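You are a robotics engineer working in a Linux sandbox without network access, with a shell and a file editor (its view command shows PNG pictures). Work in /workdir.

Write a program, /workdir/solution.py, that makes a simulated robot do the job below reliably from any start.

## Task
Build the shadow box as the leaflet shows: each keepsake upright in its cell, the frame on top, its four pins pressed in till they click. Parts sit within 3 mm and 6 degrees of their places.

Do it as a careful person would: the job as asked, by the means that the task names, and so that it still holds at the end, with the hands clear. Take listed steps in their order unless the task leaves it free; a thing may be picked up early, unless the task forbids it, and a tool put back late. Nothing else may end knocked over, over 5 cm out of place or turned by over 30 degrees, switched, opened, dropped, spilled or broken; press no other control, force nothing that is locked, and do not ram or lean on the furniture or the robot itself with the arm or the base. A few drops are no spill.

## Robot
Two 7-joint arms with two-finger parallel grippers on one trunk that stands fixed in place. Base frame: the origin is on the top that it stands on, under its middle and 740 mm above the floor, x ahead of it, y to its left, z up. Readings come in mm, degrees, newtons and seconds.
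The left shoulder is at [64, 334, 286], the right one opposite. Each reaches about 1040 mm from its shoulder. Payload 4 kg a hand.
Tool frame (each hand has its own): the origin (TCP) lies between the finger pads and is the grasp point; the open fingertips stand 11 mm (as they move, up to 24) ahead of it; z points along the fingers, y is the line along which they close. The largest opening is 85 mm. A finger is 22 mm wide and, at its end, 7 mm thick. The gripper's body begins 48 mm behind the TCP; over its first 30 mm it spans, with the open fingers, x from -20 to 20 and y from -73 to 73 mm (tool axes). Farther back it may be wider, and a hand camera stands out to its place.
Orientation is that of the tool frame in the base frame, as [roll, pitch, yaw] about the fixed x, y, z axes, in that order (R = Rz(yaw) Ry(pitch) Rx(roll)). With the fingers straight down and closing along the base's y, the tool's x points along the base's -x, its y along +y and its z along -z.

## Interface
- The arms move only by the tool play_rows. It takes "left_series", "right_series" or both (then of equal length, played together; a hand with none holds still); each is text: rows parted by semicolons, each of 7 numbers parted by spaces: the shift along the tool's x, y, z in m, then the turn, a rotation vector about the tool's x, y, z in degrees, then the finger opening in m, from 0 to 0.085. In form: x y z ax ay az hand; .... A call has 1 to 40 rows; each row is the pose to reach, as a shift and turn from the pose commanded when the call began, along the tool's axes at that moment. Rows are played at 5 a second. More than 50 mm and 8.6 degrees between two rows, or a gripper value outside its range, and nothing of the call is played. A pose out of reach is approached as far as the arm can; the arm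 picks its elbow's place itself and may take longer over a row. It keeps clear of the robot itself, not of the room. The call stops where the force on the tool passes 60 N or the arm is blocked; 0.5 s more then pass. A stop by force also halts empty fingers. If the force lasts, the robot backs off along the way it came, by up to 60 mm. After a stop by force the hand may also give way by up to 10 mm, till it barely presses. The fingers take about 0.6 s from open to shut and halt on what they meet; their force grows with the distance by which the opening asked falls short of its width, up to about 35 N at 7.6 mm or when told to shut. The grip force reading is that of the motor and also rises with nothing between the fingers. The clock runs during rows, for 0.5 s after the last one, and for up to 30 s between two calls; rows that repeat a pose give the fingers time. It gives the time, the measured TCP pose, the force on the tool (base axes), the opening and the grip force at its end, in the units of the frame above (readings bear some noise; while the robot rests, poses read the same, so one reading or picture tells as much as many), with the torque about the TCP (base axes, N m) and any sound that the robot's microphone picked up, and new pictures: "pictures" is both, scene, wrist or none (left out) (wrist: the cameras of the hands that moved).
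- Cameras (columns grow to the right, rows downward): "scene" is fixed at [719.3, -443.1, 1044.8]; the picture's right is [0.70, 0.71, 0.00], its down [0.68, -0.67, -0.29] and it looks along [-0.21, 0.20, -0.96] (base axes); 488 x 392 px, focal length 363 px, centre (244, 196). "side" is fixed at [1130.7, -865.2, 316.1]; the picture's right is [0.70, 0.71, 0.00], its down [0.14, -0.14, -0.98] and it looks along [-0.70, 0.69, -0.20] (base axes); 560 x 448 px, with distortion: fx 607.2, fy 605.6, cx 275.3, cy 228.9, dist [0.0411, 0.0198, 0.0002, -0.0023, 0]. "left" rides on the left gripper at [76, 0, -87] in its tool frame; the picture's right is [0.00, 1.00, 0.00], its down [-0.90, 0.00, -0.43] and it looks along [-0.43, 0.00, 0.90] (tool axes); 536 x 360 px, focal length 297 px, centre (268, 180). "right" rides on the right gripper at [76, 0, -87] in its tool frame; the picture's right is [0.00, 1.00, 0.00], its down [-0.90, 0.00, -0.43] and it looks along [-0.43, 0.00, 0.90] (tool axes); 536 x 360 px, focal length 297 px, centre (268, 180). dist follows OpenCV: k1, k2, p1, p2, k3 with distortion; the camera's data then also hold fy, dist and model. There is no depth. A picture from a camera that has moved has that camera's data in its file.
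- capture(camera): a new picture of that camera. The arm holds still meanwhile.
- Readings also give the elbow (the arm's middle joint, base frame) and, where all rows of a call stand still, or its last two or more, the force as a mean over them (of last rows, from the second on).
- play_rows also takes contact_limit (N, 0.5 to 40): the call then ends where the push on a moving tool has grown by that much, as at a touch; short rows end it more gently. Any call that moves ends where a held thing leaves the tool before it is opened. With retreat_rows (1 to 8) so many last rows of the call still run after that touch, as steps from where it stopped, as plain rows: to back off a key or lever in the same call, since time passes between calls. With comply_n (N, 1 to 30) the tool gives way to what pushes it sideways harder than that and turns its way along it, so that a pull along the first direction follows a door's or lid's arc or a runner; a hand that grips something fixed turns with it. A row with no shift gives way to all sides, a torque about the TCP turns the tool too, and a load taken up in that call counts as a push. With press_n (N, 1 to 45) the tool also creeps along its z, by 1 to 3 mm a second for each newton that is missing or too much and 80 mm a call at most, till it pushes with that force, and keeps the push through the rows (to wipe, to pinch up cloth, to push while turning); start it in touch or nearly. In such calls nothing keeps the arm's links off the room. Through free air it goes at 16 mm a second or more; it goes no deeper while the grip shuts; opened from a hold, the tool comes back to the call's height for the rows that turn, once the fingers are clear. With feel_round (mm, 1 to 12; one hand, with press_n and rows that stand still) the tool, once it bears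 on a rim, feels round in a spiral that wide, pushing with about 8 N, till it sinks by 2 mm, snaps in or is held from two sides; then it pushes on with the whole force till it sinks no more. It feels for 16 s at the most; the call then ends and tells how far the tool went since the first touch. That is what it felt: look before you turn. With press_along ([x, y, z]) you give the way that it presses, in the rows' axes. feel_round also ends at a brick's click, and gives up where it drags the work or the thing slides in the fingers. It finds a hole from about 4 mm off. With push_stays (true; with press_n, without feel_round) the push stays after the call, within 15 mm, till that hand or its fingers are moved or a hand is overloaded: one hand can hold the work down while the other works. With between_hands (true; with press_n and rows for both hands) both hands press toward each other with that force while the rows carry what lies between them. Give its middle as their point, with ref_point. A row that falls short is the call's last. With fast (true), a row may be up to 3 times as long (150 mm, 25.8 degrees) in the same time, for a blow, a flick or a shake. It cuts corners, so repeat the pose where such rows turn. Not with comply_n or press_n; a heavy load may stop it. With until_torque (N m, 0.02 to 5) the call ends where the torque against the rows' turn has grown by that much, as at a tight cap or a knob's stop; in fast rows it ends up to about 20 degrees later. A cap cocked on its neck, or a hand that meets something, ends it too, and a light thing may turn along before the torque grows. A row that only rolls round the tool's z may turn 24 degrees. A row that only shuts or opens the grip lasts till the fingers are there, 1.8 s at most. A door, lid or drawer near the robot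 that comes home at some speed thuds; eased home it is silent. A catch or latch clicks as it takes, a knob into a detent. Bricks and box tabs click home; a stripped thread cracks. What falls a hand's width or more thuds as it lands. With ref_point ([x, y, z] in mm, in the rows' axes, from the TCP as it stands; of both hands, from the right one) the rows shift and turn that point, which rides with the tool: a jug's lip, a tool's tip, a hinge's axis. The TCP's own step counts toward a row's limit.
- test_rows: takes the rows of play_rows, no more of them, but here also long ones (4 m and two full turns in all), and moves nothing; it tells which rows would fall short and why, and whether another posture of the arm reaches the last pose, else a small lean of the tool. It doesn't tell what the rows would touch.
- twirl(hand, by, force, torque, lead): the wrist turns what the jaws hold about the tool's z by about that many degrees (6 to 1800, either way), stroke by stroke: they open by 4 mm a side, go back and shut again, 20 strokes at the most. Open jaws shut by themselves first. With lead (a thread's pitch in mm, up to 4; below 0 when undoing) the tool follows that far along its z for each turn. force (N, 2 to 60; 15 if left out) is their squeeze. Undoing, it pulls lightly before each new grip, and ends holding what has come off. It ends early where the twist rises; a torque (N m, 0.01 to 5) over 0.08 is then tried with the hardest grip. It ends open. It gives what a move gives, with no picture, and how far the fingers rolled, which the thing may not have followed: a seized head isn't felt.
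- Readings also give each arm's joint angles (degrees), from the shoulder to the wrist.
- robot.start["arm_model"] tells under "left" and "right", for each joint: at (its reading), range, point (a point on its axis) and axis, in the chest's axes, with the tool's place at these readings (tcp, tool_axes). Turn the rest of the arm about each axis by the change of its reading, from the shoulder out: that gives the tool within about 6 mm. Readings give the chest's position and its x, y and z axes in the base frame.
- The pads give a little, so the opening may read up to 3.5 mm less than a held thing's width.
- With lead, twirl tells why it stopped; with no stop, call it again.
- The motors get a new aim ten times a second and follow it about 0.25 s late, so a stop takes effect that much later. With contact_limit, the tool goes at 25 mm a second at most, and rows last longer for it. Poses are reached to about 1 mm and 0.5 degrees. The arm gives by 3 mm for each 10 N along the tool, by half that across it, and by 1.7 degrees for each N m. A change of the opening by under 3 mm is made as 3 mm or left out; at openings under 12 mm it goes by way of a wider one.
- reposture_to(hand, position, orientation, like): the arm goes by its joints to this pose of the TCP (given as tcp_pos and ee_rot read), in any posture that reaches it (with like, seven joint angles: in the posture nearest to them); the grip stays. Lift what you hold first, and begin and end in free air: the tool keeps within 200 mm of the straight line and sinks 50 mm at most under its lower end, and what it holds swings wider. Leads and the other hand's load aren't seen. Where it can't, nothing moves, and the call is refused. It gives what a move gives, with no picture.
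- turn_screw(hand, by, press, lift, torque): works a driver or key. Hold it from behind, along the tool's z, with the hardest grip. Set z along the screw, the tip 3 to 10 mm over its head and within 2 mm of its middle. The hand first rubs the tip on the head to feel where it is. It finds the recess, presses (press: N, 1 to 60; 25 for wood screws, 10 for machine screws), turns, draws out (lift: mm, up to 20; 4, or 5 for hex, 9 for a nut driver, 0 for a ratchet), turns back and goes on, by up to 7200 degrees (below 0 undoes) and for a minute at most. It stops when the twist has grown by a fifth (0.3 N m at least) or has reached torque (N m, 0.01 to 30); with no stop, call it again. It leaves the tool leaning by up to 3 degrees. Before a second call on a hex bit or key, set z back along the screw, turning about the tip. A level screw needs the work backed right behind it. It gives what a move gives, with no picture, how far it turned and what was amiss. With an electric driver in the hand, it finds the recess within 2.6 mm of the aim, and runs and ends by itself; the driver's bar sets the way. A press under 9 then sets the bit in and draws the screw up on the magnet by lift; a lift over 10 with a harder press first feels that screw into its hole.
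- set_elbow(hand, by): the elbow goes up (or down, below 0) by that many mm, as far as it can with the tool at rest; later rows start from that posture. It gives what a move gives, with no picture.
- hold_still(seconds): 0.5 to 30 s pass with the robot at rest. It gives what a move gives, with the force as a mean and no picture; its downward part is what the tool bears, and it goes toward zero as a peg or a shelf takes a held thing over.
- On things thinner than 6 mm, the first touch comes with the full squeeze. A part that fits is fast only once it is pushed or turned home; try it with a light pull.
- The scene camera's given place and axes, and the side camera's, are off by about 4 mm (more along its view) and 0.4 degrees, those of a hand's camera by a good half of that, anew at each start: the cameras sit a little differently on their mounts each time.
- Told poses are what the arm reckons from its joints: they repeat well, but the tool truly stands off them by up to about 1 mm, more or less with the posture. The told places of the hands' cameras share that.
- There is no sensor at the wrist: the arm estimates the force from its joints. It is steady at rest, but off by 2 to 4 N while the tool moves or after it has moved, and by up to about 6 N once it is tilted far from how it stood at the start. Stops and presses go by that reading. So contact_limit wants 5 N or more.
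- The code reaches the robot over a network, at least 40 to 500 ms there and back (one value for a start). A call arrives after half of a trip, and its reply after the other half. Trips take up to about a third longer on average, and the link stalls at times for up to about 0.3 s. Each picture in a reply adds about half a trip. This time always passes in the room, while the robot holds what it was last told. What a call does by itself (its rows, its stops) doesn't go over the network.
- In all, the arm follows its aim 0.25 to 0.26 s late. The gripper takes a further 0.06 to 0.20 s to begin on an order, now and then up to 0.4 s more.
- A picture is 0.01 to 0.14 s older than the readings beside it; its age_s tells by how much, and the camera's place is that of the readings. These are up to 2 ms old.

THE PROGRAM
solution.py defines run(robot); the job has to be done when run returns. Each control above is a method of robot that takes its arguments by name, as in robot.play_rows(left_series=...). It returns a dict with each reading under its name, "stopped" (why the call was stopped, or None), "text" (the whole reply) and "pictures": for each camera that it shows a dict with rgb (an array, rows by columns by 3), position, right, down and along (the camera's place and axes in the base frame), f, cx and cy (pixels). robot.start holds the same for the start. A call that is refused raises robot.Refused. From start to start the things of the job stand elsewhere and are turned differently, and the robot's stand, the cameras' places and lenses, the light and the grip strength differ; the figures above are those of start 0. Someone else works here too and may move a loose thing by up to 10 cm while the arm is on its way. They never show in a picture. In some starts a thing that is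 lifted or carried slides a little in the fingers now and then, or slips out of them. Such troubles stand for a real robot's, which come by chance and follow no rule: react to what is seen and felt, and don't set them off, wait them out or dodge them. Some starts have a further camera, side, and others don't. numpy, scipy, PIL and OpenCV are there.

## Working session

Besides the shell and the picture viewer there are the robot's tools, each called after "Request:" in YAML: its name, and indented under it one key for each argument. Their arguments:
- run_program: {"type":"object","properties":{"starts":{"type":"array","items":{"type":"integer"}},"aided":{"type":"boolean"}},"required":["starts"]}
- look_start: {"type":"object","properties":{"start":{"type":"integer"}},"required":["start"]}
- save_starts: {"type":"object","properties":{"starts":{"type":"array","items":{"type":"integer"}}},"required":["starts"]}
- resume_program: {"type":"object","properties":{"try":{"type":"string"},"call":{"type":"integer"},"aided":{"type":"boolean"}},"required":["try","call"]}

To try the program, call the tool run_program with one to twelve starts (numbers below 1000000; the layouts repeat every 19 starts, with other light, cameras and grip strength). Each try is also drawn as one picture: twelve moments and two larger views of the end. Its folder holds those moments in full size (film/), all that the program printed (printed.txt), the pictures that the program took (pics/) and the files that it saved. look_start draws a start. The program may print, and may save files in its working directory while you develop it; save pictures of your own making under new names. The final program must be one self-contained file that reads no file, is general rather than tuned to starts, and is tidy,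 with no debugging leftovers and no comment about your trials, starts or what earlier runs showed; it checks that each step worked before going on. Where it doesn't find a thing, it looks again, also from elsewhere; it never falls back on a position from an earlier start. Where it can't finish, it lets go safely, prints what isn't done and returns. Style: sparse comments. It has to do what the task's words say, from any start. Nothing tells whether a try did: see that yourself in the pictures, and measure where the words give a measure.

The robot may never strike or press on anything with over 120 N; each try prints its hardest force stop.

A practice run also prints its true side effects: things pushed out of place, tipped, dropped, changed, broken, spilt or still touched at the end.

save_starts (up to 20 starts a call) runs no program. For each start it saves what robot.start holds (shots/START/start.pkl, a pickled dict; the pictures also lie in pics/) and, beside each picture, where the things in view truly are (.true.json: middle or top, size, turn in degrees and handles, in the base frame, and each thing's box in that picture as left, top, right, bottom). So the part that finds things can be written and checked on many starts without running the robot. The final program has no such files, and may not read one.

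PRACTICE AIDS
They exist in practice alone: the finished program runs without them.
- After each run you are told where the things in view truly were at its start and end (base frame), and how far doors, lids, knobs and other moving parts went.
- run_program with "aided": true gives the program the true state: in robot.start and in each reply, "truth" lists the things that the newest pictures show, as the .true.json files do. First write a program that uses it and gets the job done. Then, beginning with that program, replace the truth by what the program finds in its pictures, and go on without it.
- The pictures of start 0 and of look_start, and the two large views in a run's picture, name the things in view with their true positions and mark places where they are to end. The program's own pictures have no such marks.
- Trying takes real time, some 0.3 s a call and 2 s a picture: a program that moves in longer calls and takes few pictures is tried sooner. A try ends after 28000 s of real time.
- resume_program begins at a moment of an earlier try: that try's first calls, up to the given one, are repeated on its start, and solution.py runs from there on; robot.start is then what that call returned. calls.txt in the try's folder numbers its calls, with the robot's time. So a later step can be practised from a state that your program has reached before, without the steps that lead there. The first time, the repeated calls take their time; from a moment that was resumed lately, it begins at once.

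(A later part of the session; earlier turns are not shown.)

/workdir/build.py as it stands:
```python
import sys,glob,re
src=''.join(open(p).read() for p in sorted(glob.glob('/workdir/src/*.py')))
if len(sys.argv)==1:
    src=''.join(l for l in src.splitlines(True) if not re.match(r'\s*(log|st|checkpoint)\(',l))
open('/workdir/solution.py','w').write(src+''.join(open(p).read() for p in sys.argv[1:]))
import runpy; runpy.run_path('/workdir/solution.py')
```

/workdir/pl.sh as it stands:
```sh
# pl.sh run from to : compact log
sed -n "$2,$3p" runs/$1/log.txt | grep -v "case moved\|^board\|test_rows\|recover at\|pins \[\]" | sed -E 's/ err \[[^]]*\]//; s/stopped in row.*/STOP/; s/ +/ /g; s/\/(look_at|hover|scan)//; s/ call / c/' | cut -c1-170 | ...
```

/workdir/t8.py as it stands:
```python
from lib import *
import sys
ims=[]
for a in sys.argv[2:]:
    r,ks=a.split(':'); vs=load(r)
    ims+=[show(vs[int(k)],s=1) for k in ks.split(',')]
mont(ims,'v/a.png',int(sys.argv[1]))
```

View /workdir/v/a.png

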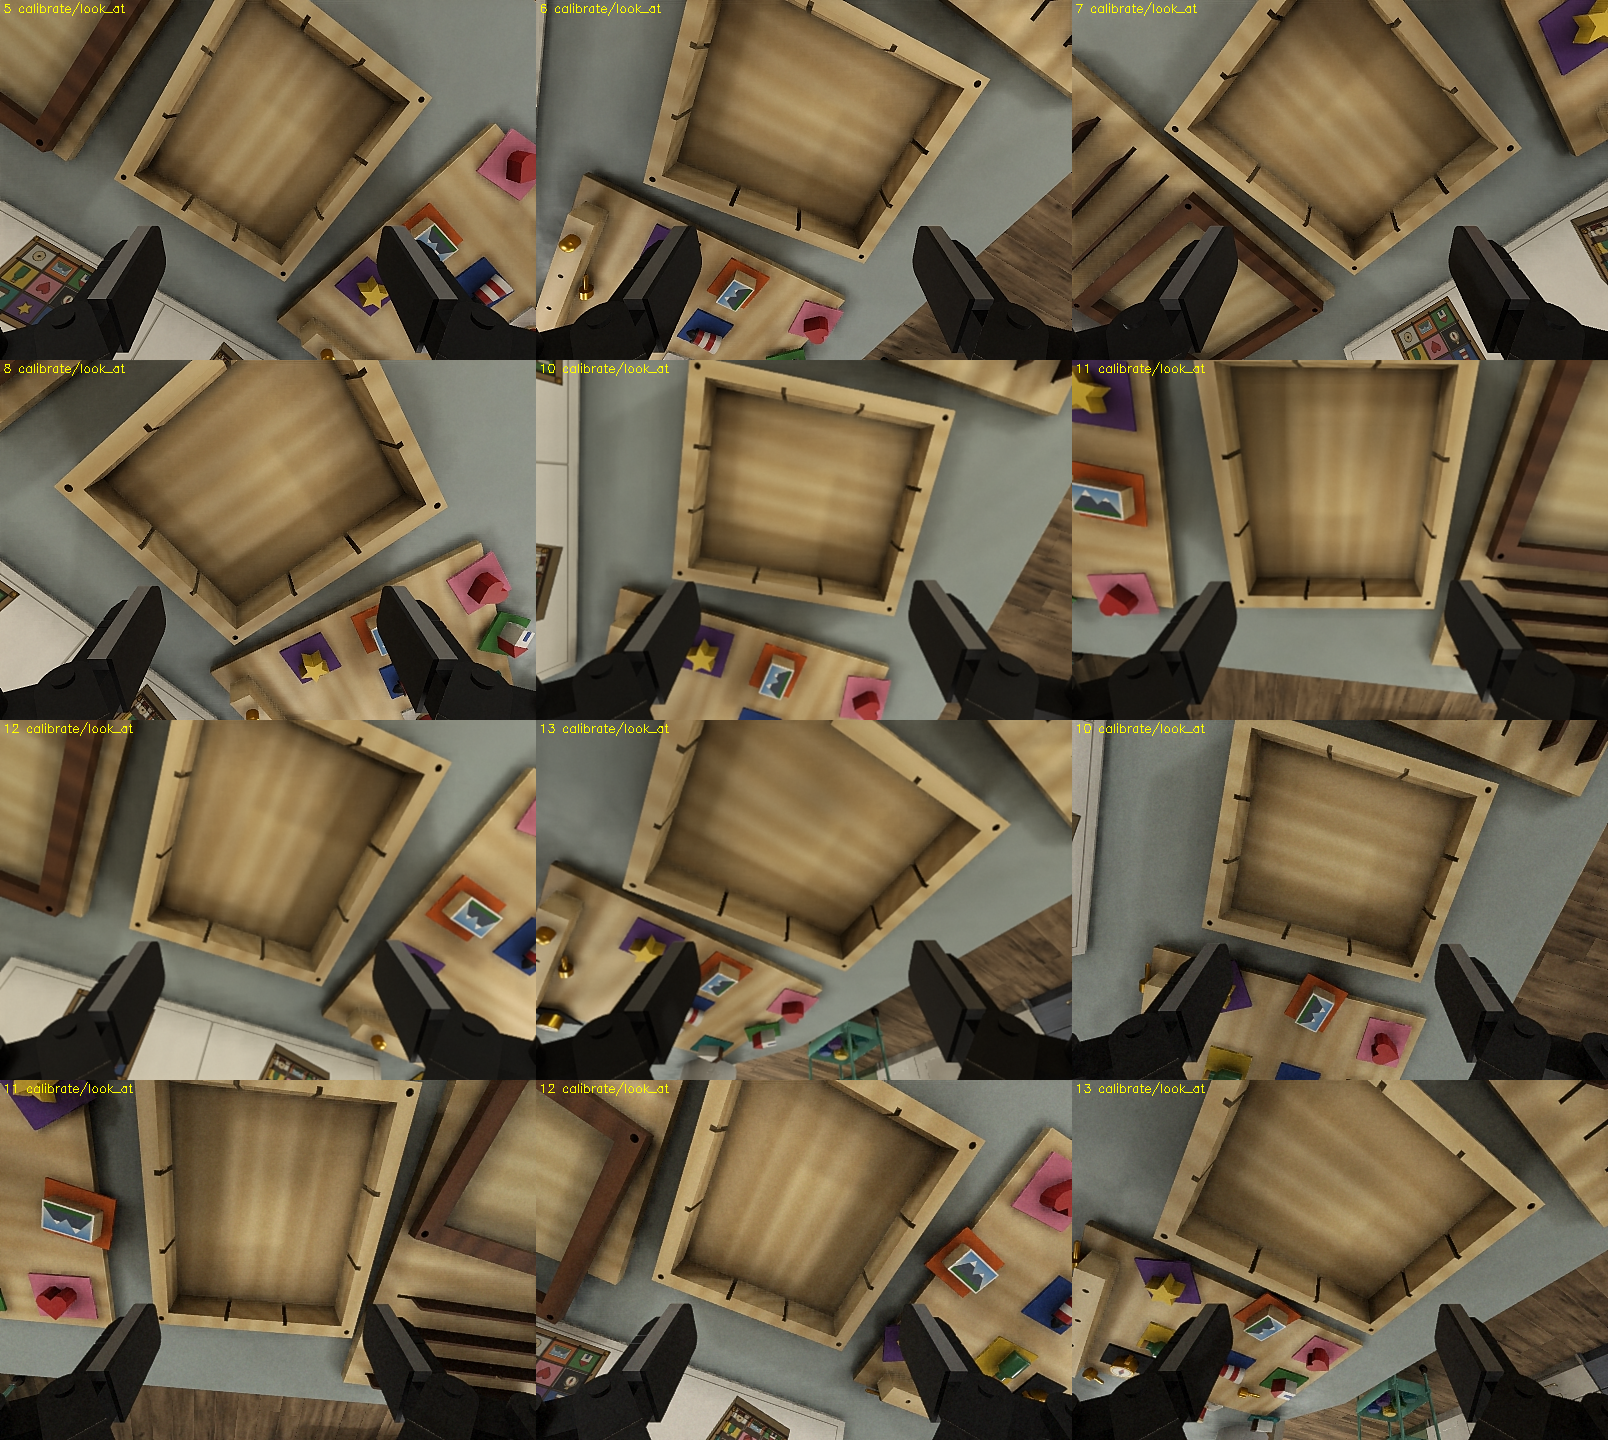

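```bash
cd /workdir && ./pl.sh 138_start162 372 436 | cut -c1-190; grep -n "heard: thud" runs/138_start162/trace.txt | cut -c1-420
```

```text
 #89 take_pin l c624 two views [-0.58 0.08 -0. 0.13 -1.24 0. ] 0.88
 gripped at [ 222.7 -202.8 33.2] F [-1.5 3. 5.4] w 12.70 
 laid at [ 357.4 -214.1 34.4] F [-1.3 0.1 2.1] w 12.70 
 plan right 0.39 0.00 13
 #90 pins_near r c641 close [('lying', 352.9, -211.2, 14.4, 151, 0.92)]
 plan right 0.57 0.00 13
 #91 take_pin r c646 two views [-0.44 0.11 0.02 -0.33 -0.16 0. ] 0.88
 gripped at [ 365.8 -218.5 33.9] F [ 0.2 -1.5 0.6] w 12.70 
SETBACK a pin it slipped out of the fingers 
STEP a pin 1175.30
 #92 pin_views r c657pins [('upended', 421.0, -225.0, 20.0, -14, 0.78), ('lying', 259.0, 48.0, 6.0, -81, 0.62), ('lying', 498.0, 68.0, 7.0, -173, 0.44)]
 plan right 11.33 1.33 13
 #93 pins_near r c662 close [('lying', 426.4, -227.2, 14.6, -22, 0.78)]
 plan right 2.70 0.00 13
 elbow right [ -6.1 32.2 -52.2 121.1 53.4 50.1 -75.6]
 elbow right [ 2.7 37. -41.1 135.2 90.6 42.6 38.5]
 #94 take_pin r c670 two views [ 3.25 -0.16 -0.43 0.38 -6.31 0. ] 0.61
 gripped at [ 413.4 -222.3 36.7] F [0.1 0.2 0.4] w 12.70 
 elbow right [-48.7 51.5 -61. 106.8 16.8 48.3 123. ]
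 #95 insert_pin r c679 in hand [ 0.92 0.33 0.63 0.14 -0.12 -0. ] 0.44 13.00 12.70
 hole [ 0.17 -0.15] 1.00 11.00
 peck 6.1 at [ 490.5 -295.5 71.5] F [-0.6 -2.4 1.4] w 12.70 
 in 12.6 at [ 490.6 -295.4 65. ] F [ 0.7 -1.3 2.6] w 12.70 
 eased 12.6 at [ 490.5 -295.4 65. ] F [ 1. -1.5 2.2] w 12.70 
 elbow right [ 35.3 40.4 54.5 104.6 -44.6 64.2 -66.5]
 #96 press_pin r c694 pressed 4.0 at [ 481.7 -277. 87.6] F [-0.8 -1.7 0.9] w 0.00 
 pressed 4.1 at [ 481.8 -277. 87.7] F [-0.8 -1.6 0.9] w 0.00 
 pressed 1.2 at [ 482.3 -277.5 84.8] F [-0.7 -1.7 1.1] w 0.00 
 pressed 0.7 at [ 483. -277.4 84.3] F [-0.2 -2.1 6. ] w 0.00 
 pressed 0.6 at [ 483.4 -277.2 84.2] F [ 0.7 -1.9 10. ] w 0.00 
 pressed 0.2 at [ 483.6 -277. 83.8] F [ 1.2 -1. 15.6] w 0.00 
 pressed 0.1 at [ 483.2 -277. 83.7] F [ 1.8 -0.7 21.3] w 0.00 
 pressed 0.1 at [ 483.3 -277.1 83.7] F [ 1.7 0.2 27.2] w 0.00 
 pressed 0.0 at [ 483.2 -277.1 83.6] F [ 1.9 -0.1 33. ] w 0.00 
 pressed 0.0 at [ 483.3 -277. 83.6] F [ 0.9 -1.5 39.4] w 0.00 
 pressed -0.1 at [ 483.2 -277.1 83.5] F [ 0.3 -0.8 45.4] w 0.00 
 pressed -0.1 at [ 483.1 -277.1 83.5] F [ 0.7 -1.2 51.3] w 0.00 
SETBACK a pin not in its hole
 #97 pins_near r c711 close [('lying', 477.5, -273.7, 54.2, 118, 0.89)]
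 plan right 2.69 0.00 13
 #98 pins_near r c722 close [('lying', 477.3, -274.1, 54.0, 117, 0.86)]
534:651 1172.2 right at [ 409.2 -228.1  120.1] rot [-163.7, 20.4, -8.8] q [-20.9  37.9 -31.1 104.8  -3.2  56.7 -16.7] F [-0.2 -0.5  1.5] w 3.6 ['heard: thud', 'stopped in row 7 (right hand): the held thing left the tool; the commanded pose is now the measured one']
```

```bash
cd /workdir && ./pl.sh 138_start155 350 380 | cut -c1-200; echo ......; ./pl.sh 138_start155 420 445 | cut -c1-200; echo; ./pl.sh 138_start158 356 392 | cut -c1-200
```

```text
 pressed 5.7 at [ 420.9 -139.7 89.4] F [-0.2 -3.6 7. ] w 0.00 
 pressed 5.0 at [ 421.5 -140. 88.7] F [-1.3 -3.4 13. ] w 0.00 
 pressed 4.3 at [ 421.4 -139.4 88. ] F [-1.7 -4.1 17.6] w 0.00 
 pressed 3.7 at [ 421.5 -140. 87.4] F [-1.3 -4.2 21.6] w 0.00 
 pressed -1.1 at [ 421.1 -140.4 82.6] F [ 0.1 -4.8 19.2] w 0.00 ['heard: snap']
 cp 2 c578
STEP a pin 1155.20
 plan left 7.00 2.00 13.00
 #81 pins_near l c586 close [('lying', 227.2, -71.9, 14.4, -172, 0.82), ('lying', 254.4, -79.3, 14.5, 34, 0.73)]
 plan left 7.72 2.00 13.00
 #82 take_pin l c591 two views [ 0.5 0.13 -0.02 -0.63 -0.31 0. ] 0.67
 in the way at [244.3 -90. 41.8] F [-0.3 -0.5 -1.3] w 17.50 STOP
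SETBACK a pin something is in the way of the fingers 
STEP a pin 1193.20
 #83 pin_views r c603pins [('lying', 224.0, -74.0, 14.0, -164, 0.66), ('lying', 255.0, -81.0, 14.0, 26, 0.65)]
 plan left 11.50 6.50 31.00
 #84 pins_near l c610 close [('lying', 224.7, -73.2, 14.4, -167, 0.87), ('lying', 254.6, -79.4, 14.5, 34, 0.8)]
 plan left 16.44 10.27 29.60
 #85 take_pin l c615 two views [-0.32 0.02 0. -0.2 1.84 -0. ] 0.76
 gripped at [ 260.8 -100.8 35.3] F [ 1.1 -1.9 4.8] w 4.80 
SETBACK a pin it was not gripped 
STEP a pin 1247.60
 #86 pin_views r c627
......
 pressed 5.8 at [ 589.8 -320.7 89.6] F [ 0.6 -2.4 2.3] w 0.00 
 pressed 5.7 at [ 589.9 -320.2 89.5] F [ 0. -3. 7.2] w 0.00 
 pressed 5.2 at [ 590. -319.7 89. ] F [-0.4 -3. 11.2] w 0.00 
 pressed 4.4 at [ 589.8 -319.7 88.2] F [-0.1 -3.1 14.3] w 0.00 
 pressed 4.0 at [ 589.8 -320.1 87.8] F [ 0. -3.2 17.2] w 0.00 
 pressed -0.8 at [ 589.4 -320.1 83. ] F [-0.1 -4.6 14.7] w 0.00 ['heard: snap']
 cp 1 c708
STEP a pin 1418.90
 plan left 11.69 6.69 30.37
 #95 pins_near l c715 close [('lying', 223.9, -66.7, 37.4, -162, 0.64)]
 plan right 0.98 0.00 13
 #96 take_pin r c722 two views [ 0.07 -1.45 -1.81 4.57 0.81 -0.01] 0.01
SETBACK a pin it is no longer where it was 
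STEP a pin 1459.60
 #97 pin_views r c728pins [('lying', 224.0, -64.0, 14.0, -163, 0.71)]
 plan left 10.50 5.50 31.00
 #98 pins_near l c735 close [('lying', 223.2, -63.8, 14.4, -167, 0.89)]
 plan left 10.27 4.50 31.00
 #99 take_pin l c740 two views [-0.55 -0. 0.25 -0.13 1.41 0. ] 0.87

 pressed 5.4 at [ 471. -105.9 89. ] F [ 0.9 -1.2 5. ] w 0.00 
 pressed 5.4 at [ 470.2 -104.5 89. ] F [ 0.3 -2.7 10.2] w 0.00 
 pressed 4.5 at [ 469.7 -104. 88.1] F [ 1.7 -2.9 12.8] w 0.00 
 pressed 3.7 at [ 470.5 -104.2 87.3] F [ 0.8 -3.9 16.6] w 0.00 
 pressed -0.7 at [ 469.9 -105. 82.9] F [ 3.9 -4.2 14.6] w 0.00 ['heard: snap']
 cp 2 c568
STEP a pin 964.40
 plan right 9.59 0.67 13
 #76 pins_near r c572 close [('lying', 385.8, -25.0, 6.5, -156, 0.84)]
 plan right 8.35 0.67 13
 #77 take_pin r c577 two views [ 1.21 -0.29 -0.16 0.61 -5.26 0. ] 0.81
 in the way at [400.5 -16.9 31.3] F [1.2 1.8 1.8] w 17.70 STOP
SETBACK a pin something is in the way of the fingers 
STEP a pin 988.10
 #78 pin_views r c586pins [('lying', 385.0, -25.0, 6.0, -157, 0.66), ('lying', 188.0, -61.0, 15.0, 84, 0.43), ('lying', 512.0, 59.0, 6.0, -108, 0.4)]
 plan right 9.53 0.67 13
 #79 pins_near r c591 close [('lying', 384.4, -24.8, 6.4, -156, 0.83)]
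 plan right 9.43 0.00 13
 elbow right [ 61.1 56.5 42.1 81.2 -36. 78.4 12.4]
 #80 take_pin r c597 two views [ 0.03 0.06 -0.09 -0.57 -4.57 0. ] 0.86
 in the way at [398.4 -18.3 29.9] F [2.9 0.1 3.5] w 17.70 STOP
SETBACK a pin something is in the way of the fingers 
STEP a pin 1024.50
 #81 pin_views r c606pins [('lying', 385.0, -25.0, 6.0, -156, 0.67), ('lying', 191.0, -67.0, 14.0, 95, 0.52), ('lying', 511.0, 68.0, 6.0, 175, 0.48)]
 plan right 7.82 3.00 13.00
 #82 pins_near r c611 close [('lying', 384.3, -25.2, 6.4, -156, 0.83)]
```

```bash
cd /workdir && rm -f v/a.png && python3 t8.py 3 138_start162:93,94,95,96 138_start158:76,77,82 138_start155:81,85,86,95,96; ./pl.sh 138_start158 392 410 | cut -c1-200; echo; ./pl.sh 138_start153 130 172 | cut -c1-220; echo; ./pl.sh 138_start154 132 150 | cut -c1-200
```

```text
 close [('lying', 384.3, -25.2, 6.4, -156, 0.83)]
 plan right 7.80 3.00 13.00
 #83 take_pin r c616 two views [ 0.68 -0.08 0.12 0.11 4.5 0. ] 0.78
 gripped at [400.5 -18. 26.5] F [-1.3 -2.3 1.8] w 12.80 
 laid at [ 368.2 -147.7 34.1] F [0.7 1.8 2.5] w 12.80 STOP

 cp 12 c230
STEP the boat 409.70
 located [ 159. -320.2 9.1 -165.2 0. ] 0.57
 #36 bring_near r c234 relay 5.02 4.12 [[381.0, -106.0, 8.0], [339.0, -190.0, 8.0], [309.0, -218.0, 8.0], [277.0, -192.0, 8.0]]
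 plan left 5.02 1.25 33.30
 #37 see_tile l c241 seen [ 161.6 -320.2 7.1 -164. 15. ] 0.75
SETBACK the boat it is out of reach 
STEP the boat 436.40
 located None 0
 #38 look_at_case r c251 #39 inspect r c254 rests [ 4.72 0. 14.67 -52.63 0. 172.13] 0.00
 #40 inspect r c257 rests [ 0. 4.03 12.43 34. 0. -0. ] 0.00
 #41 inspect r c260 rests [ 3.14 0. 11.58 -40.49 0. 175.39] 0.00
 located [ 521. -234.2 35.9 -179.7 0.1] 0.03
 #42 locate r c264 located [ 159.6 -320.3 9.1 -165.3 0.2] 0.59
 #43 bring_near r c268 relay 5.93 4.12 [[381.0, -106.0, 8.0], [339.0, -190.0, 8.0], [309.0, -218.0, 8.0], [277.0, -192.0, 8.0]]
 plan left 4.12 2.00 33.30
 #44 see_tile l c276 seen [ 161.4 -320.1 7.7 -164.5 14.1] 0.73
 plan left 8.07 3.25 33.30
 #45 see_tile l c280 seen [ 160.7 -320.3 7.3 -164.3 13.1] 0.69
 gripped at [ 166.5 -316.3 38. ] F [0.4 0.8 2.6] w 33.60 
SETBACK the boat it slipped out of the fingers 
STEP the boat 512.20
 located None 0

 #36 bring_near r c233 relay 4.88 3.78 [[332.0, -106.0, 8.0], [308.0, -139.0, 8.0], [274.0, -117.0, 8.0], [272.0, -157.0, 8.0]]
 plan left 3.78 1.25 33.30
 #37 see_tile l c240 seen [ 162. -282.1 10.5 3.3 2.2] 0.97
 gripped at [ 163. -281.8 41.6] F [ 1. 0.6 -1. ] w 32.90 
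 laid at [ 333.8 -106.2 42.5] F [0.7 2.3 1.8] w 32.90 
 plan right 1.62 0.00 25.60
 #38 see_tile r c256 seen [ 260.3 -136.6 15.2 0. 5.6] 0.37
SETBACK the boat it is no longer where it was 
STEP the boat 466.40
 located None 0
 #39 look_at_case r c261 located [ 309.6 -217.9 9. 176.9 0.1] 0.16
 #40 locate r c266
```

View /workdir/v/a.png

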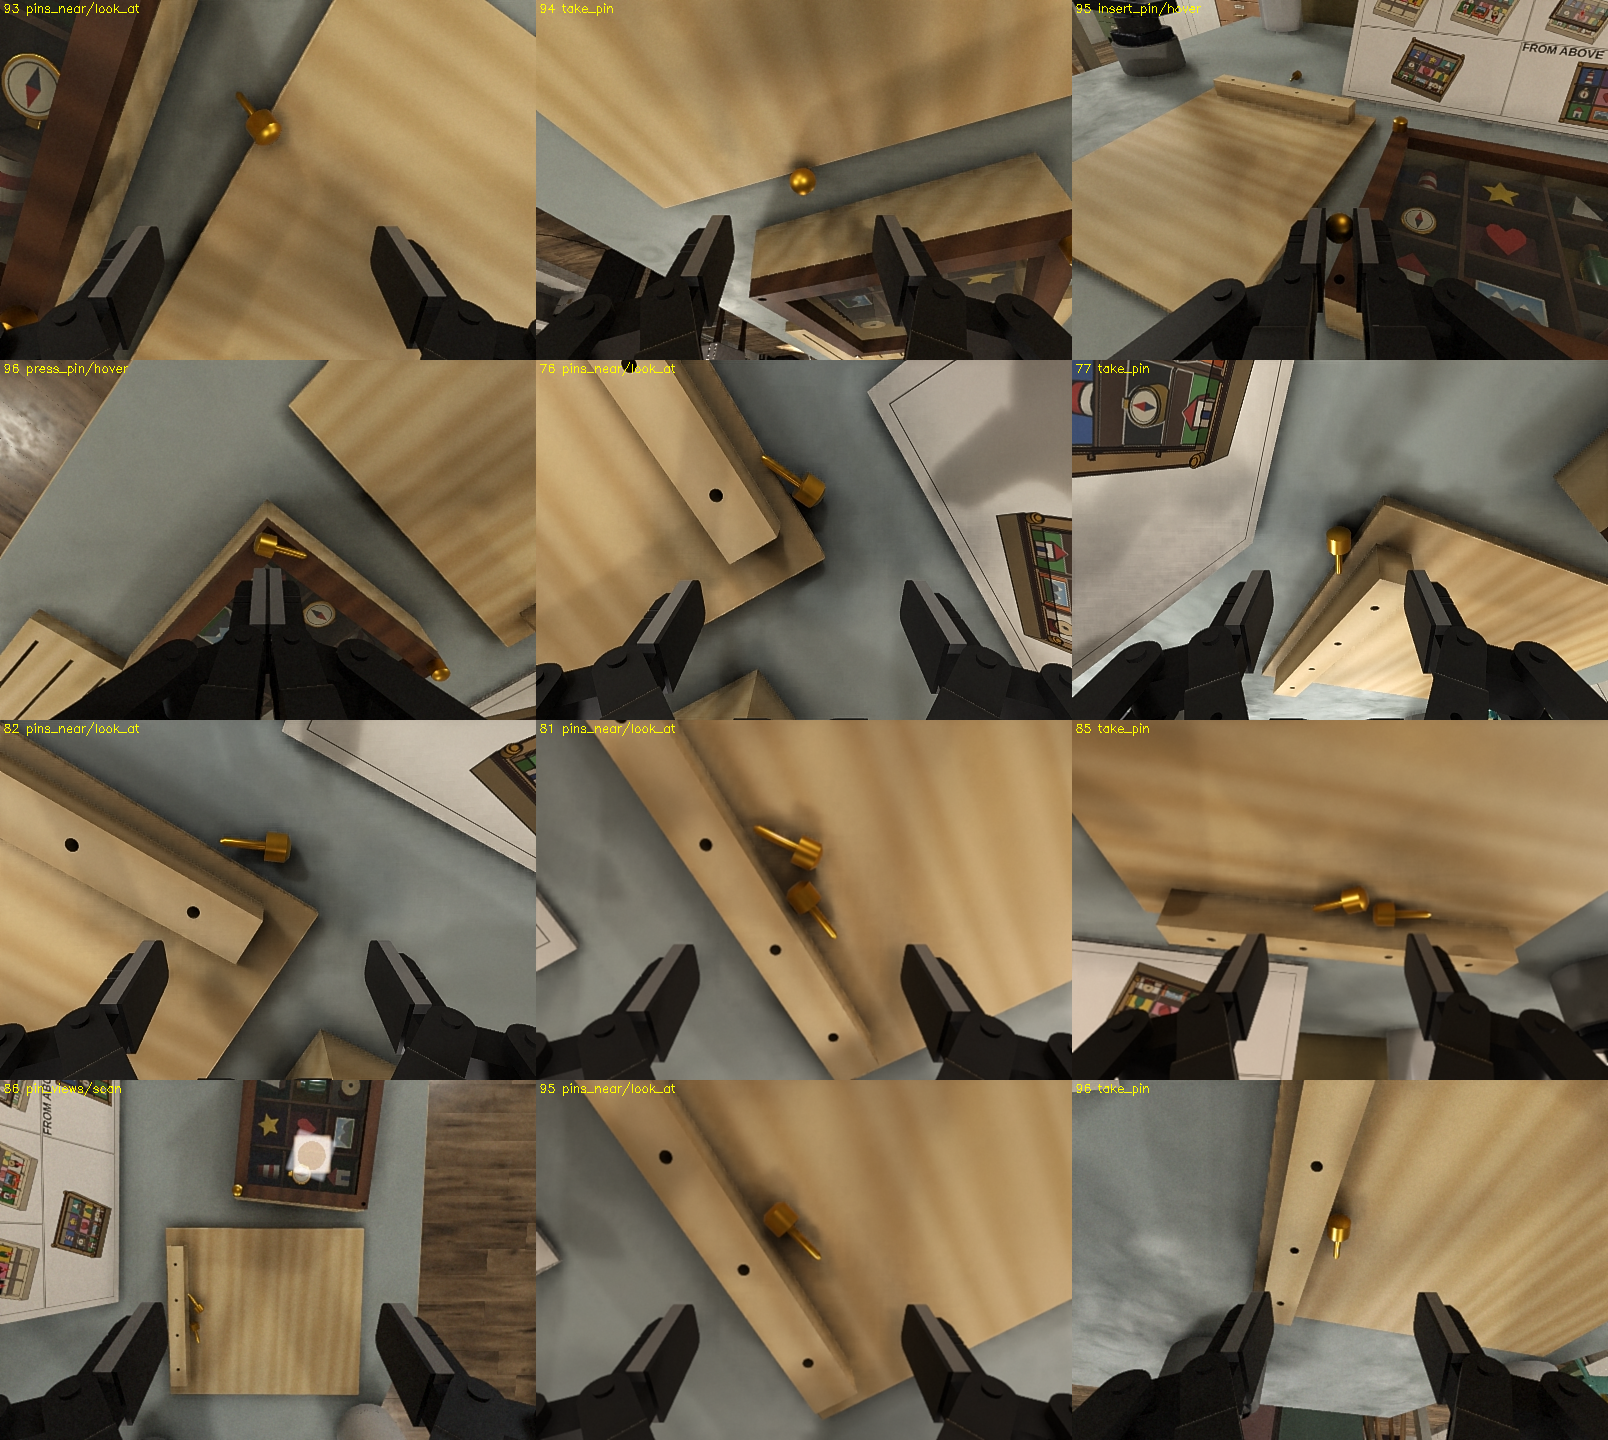

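```bash
cd /workdir && python3 build.py && cmp solution.py final_ctx18a.py && python3 -m py_compile solution.py && grep -nE '"""|#' solution.py | cut -c1-175 && tail -32 solution.py
```

```text
1:"""Builds the shadow box: dividers, nine keepsake tiles, the glazed frame and its four pins.
4:"""
18:    """Something went wrong that another try may mend."""
21:# ---------------------------------------------------------------- geometry
42:    """Shift and rotation vector that lead from pose A to pose B, in A's axes."""
108:    """Fingers down, camera toward yaw + 180; a positive lean swings the fingers to the camera's side."""
113:    """How far the fingertips stand ahead of the TCP."""
118:    """Points up the corners of both fingers, in the tool frame."""
125:# ---------------------------------------------------------------- arms
137:    """Kinematics of one arm, from the model that the robot gives at the start."""
162:        """Joint angles with the elbow up and the third joint at swivel, or None."""
179:        """0 for an easy pose, more near a joint's end or a singular wrist, inf out of reach."""
215:        """One row for each pose. True if the last one was reached."""
267:        """The fingers come to rest on a brittle thing before they squeeze, as their impact could crack it."""
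271:        """Up, across and down, turning the way that keeps the last joint in its range.
274:        """
295:        """Straight up or, where that is out of reach, slanting homeward."""
309:        """By rows where they get there, else by the joints, high over the bench.
312:        """
333:        """Asks the robot about the way to these poses: 0 if it is free, 2 if it takes another posture, else inf."""
355:        """Tool pose with these axes that shows the point in the given row of the picture."""
360:# ---------------------------------------------------------------- pictures
368:    """Convex blocks round the fingers, in the tool frame."""
381:    """A hand camera's picture. Its place is reckoned from the tool's reading, by which the arm is steered."""
404:        """Balanced colours at the points, and which of them are in sight."""
413:        """Where the ray through a pixel meets the level z."""
427:        """The image as it would lie on the level z, and where it is known."""
440:    """1 for the same colour, falling toward 0 sooner with hue than with brightness."""
452:    """Rows of point, tangent and outward normal along the sides of an anticlockwise polygon."""
463:    """Whether the upright face below each edge shows from the eye."""
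468:    """The points as an eye that looks at the block sees them, in mm at the block's distance."""
476:    """Those edges that do not overlap the block as the eye sees them."""
482:    """The outline of a convex block as the eye sees it, in rows like those of edges_of."""
495:    """Where one picture shows the edges of a part, searched across each edge near pose T."""
527:        """Misfit in pixels, and its slopes for a step of the part and for a step of the camera."""
545:    """Pose of a part that best matches its edges in the views; slack is how far each axis may give."""
564:    """Finds how the hand camera really sits, from views of one part that stands level."""
590:    """Level poses in the box at which the part's outline lies best on edges of its tone."""
620:# ---------------------------------------------------------------- the kit
638:    """The tone falls across the outline, going outward; blocks hide what lies behind them.
642:    """
671:        """How well the part's colours lie where this pose puts them, with or without glare on them."""
681:    """Origin in the middle of the rim's top."""
694:        """Factors on red, green and blue that give the rim its true colour."""
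701:    """Origin in the middle of the top edge; shows is how much of its height can be seen."""
715:        """Its sides give the line that it lies in, the end of the dark run along that line its place."""
726:    """A divider outside its rack, on edge or on its side. Origin in the middle of the uppermost face."""
737:        """Its wood is redder than the case's, in light and in shade."""
749:        """Level, unless a slope along its length suits the pictures clearly better."""
758:        """Its pose as a Divider. A long one has its notches in the top edge, a short one in the bottom edge."""
768:        """Grips by the edges, pressed a little onto what it lies on, that leave its middle free."""
774:    """Fits of loose dividers at separate places, the best first."""
782:    """The four dividers as they come, side by side."""
790:    """Length and pose of each divider whose face shows in a slanted view."""
812:    """Origin in the middle of the plate's top, y toward the top of the keepsake.
816:    """
836:        """The likeness and the pose that suits the keepsake's colours best, allowing for a small shift."""
846:        """Of the poses that look the same as T, the one nearest to the other."""
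856:        """Matches in the box, starting from level poses at the given heights."""
861:        """Likeness and pose of the tile, flat on the cell's floor or leaning on one of its walls."""
879:    """It has no top, its wood looks much like the board, and the grip has to take in both of its thin flanges."""
891:        """The bare floor passes for its wood, but not for its pale plate."""
898:    """How far the tool, in the case's axes, must rise for its fingers to clear the walls round the cell."""
906:    """A tile with one corner dipped, shifted toward the cell's outer corner and so high over the dividers."""
914:    """The board that the tiles come on, with the bar for the pins; origin in the middle of its top."""
923:    """Origin in the middle of the top face. Under the rails, a lip of 3 mm fits into the case."""
940:        """Level, unless a tilt suits the picture clearly better."""
947:        """The best match round a guess; the case's edges lie close beside the frame's."""
957:    """One of the frame's holes."""
969:    """Origin under the middle of the head, z toward its dome. Of a standing pin only the head shows."""
988:        """How well the pin at this pose covers the brass that shows round it."""
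996:        """It may have slid between the pads. One picture hardly shows its lean, so a fit that keeps the lean is preferred."""
1011:    """Pose of a pin with the middle of its head at the point and its tip toward the heading; x is up."""
1020:    """The fingertips just over a place on the ground, where the pin has this pose."""
1030:    """Of a lying pin, leaning toward its tip."""
1035:    """Of a lying pin, at these yaws to it and square to it. A pin taken askew turns as the fingers shut."""
1056:    """Fits in the box that score at least so much, the best first; level gives the height of what is under a point."""
1117:# ---------------------------------------------------------------- the bench
1136:    """The two arms, what they have seen, and where the case stands."""
1150:        """Only one arm is over the bench at a time, and it begins untwisted."""
1160:    # ---- room to move
1163:        """The board, its bar, the case and the frame's rails: the middle of the top, half length and half width."""
1173:        """How deep the open fingers would reach into what stands about."""
1182:        """Strain, and nearness of the hand to the robot's posts, the bench, what borders it and the pins that are in."""
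1196:        """Options for a thing at T: the cheapest takes (cost, arm, grasp), each with its cheapest ends (cost, pose)."""
1205:        """Of options (cost, arm, grasp, goals), the cheapest that the robot can reach; what has failed costs more."""
1224:    # ---- looking
1227:        """Fresh views of the bench, from one place after another."""
1243:        """A pose with a clear sight of the point, swung about it as far as the arm's reach asks."""
1263:        """Hides the bar and the case in a view of a point beside them; if asked, also where they stand behind it."""
1271:        """A few places on the board with so much bare wood round them, or as much as there is."""
1315:        """Follows the case in this view, or searches for it within that many mm. False if too little of it shows."""
1331:        """Finds the case anew in wider views than this one."""
1347:    # ---- handling
1350:        """Rows for both hands; the shorter list waits at its last pose. True if all were played."""
1361:        """Down round a thing of this width, with so much play, and up with it."""
1378:        """Brings a held part to a place in the case's axes, sees both at once, and tells its pose in the hand."""
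1414:        """Puts back what is still held, clears the hand and forgets where the loose things were."""
1430:# ---------------------------------------------------------------- the job
1463:    # ---- dividers
1466:        """Lengths and poses of those that stand in the rack; it looks on till it sees one of this length, or all if one is lost."""
1478:        """Looks for a divider outside the rack and its grooves: where one was last let go and, if asked, all over."""
1515:        """Shut fingers touch the middle of a flat divider and open there, which eases aside what stands close by.
1518:        """
1534:        """The right hand lifts the divider by its edges and passes it to the left, which takes it by its faces."""
1559:        """One that has strayed comes first, as it may be in the way, unless it lies at the foot of its twin."""
1592:        """Presses the divider flat on a wall of the case, as it may have slid or turned in the fingers."""
1607:        """Rolled, one bottom edge finds both grooves and draws the loose case into line. False if it came back up."""
1612:            """1 or -1 where that end bears on the rim and tips the hand, else 0."""
1636:    # ---- tiles
1639:        """Score and pose of a tile's best match; it counts less if it floats, or where a close look found nothing."""
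1650:        """From the views at hand, or else in the free cells and then all over the bench."""
1676:        """The cost of setting a tile in the cell with this grasp, and the tool's poses for it."""
1688:        """A plate that a grip has narrowed looks farther away, as if it had sunk into its ground."""
1693:        """The tile's pose in a fresh view from close by, where it was last seen at T."""
1709:        """Takes the tile by the best of the ways that there are from its pose; tells the grasp and the tool's goal."""
1723:        """Whether the plate of a tile reaches into the far end of the bar."""
1729:        """The tool's pose round a tile's plate on the board, the jaws closing along the bar."""
1734:        """The hands draw apart while the right one twists the plate to and fro. True once the pull has gone."""
1750:        """Frees a wedged tile while the left hand holds the bar, and lays it on the board."""
1791:        """A tile that no hand takes to its cell with ease is first laid out on the board. Tells its pose."""
1811:        """One corner dips into the cell and slides into the cell's corner; the tile is levelled there and lowered."""
1832:        """The pose in which the tile has come to rest in this cell, or None."""
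1859:    # ---- frame
1873:        """Takes the frame by one rail; tells the grasp and the frame's seat in the case's axes."""
1889:        """Tilted a little, one corner of the lip finds its corner of the case first."""
1912:    # ---- pins
1915:        """The height of what a pin's head lies on; beside the board it could not lie so near the edge."""
1919:        """Views, each with the score that earns a close look. The glass comes last, as brass keepsakes show through it."""
1928:        """A loose pin as seen from close by, and that view."""
1949:        """What a close look shows, the nearest first, and that view."""
1955:        """Grasps that bring the pin to a free hole, or that lay it out for such a grasp."""
1978:        """0 where the hand's camera faces the case's middle and the lug under the hand is well clear of the frame."""
1984:        """Costs and poses of a pin laid on the board for the right hand."""
1991:        """Tells the pin's pose in the hand and where it is to go."""
2029:        """The tool's pose from which the tip sinks in, or None.
2032:        """
2054:        """Pushes the pin in so far that it stands by itself, stirring it off a ledge in the hole, and eases the push."""
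2067:        """Shut fingers press the head down, harder step by step, till it clicks. They stir a pin that hangs on an edge.
2070:        """
            else:
                self.lay(end @ inv(held))
                self.laid += 1
                fit.stance, fit.pose = "lying", lying(apply(end, (0, 0, 5.5)), heading_of(end))
                self.loose.insert(0, fit)
        raise Setback("it cannot be brought to a hole")


def succeeds(robot, name, task):
    try:
        task()
        return True
    except (Setback, robot.Refused, ValueError, cv2.error) as setback:
        print(f"{name}: {setback}")
        return False


def work(job, steps):
    robot, failures = job.robot, 0
    while steps and failures < 8:
        if succeeds(robot, *steps[0]):
            steps, failures, job.failed, job.planned, job.false = steps[1:], 0, [], [], []
        else:
            failures += 1
            succeeds(robot, "clearing the hand", job.recover)
    succeeds(robot, "raising the hand", job.rest)
    print("Not done: " + ", ".join(name for name, _ in steps) if steps else "The shadow box is built.")


def run(robot):
    job = Job(robot)
    work(job, job.steps())
```

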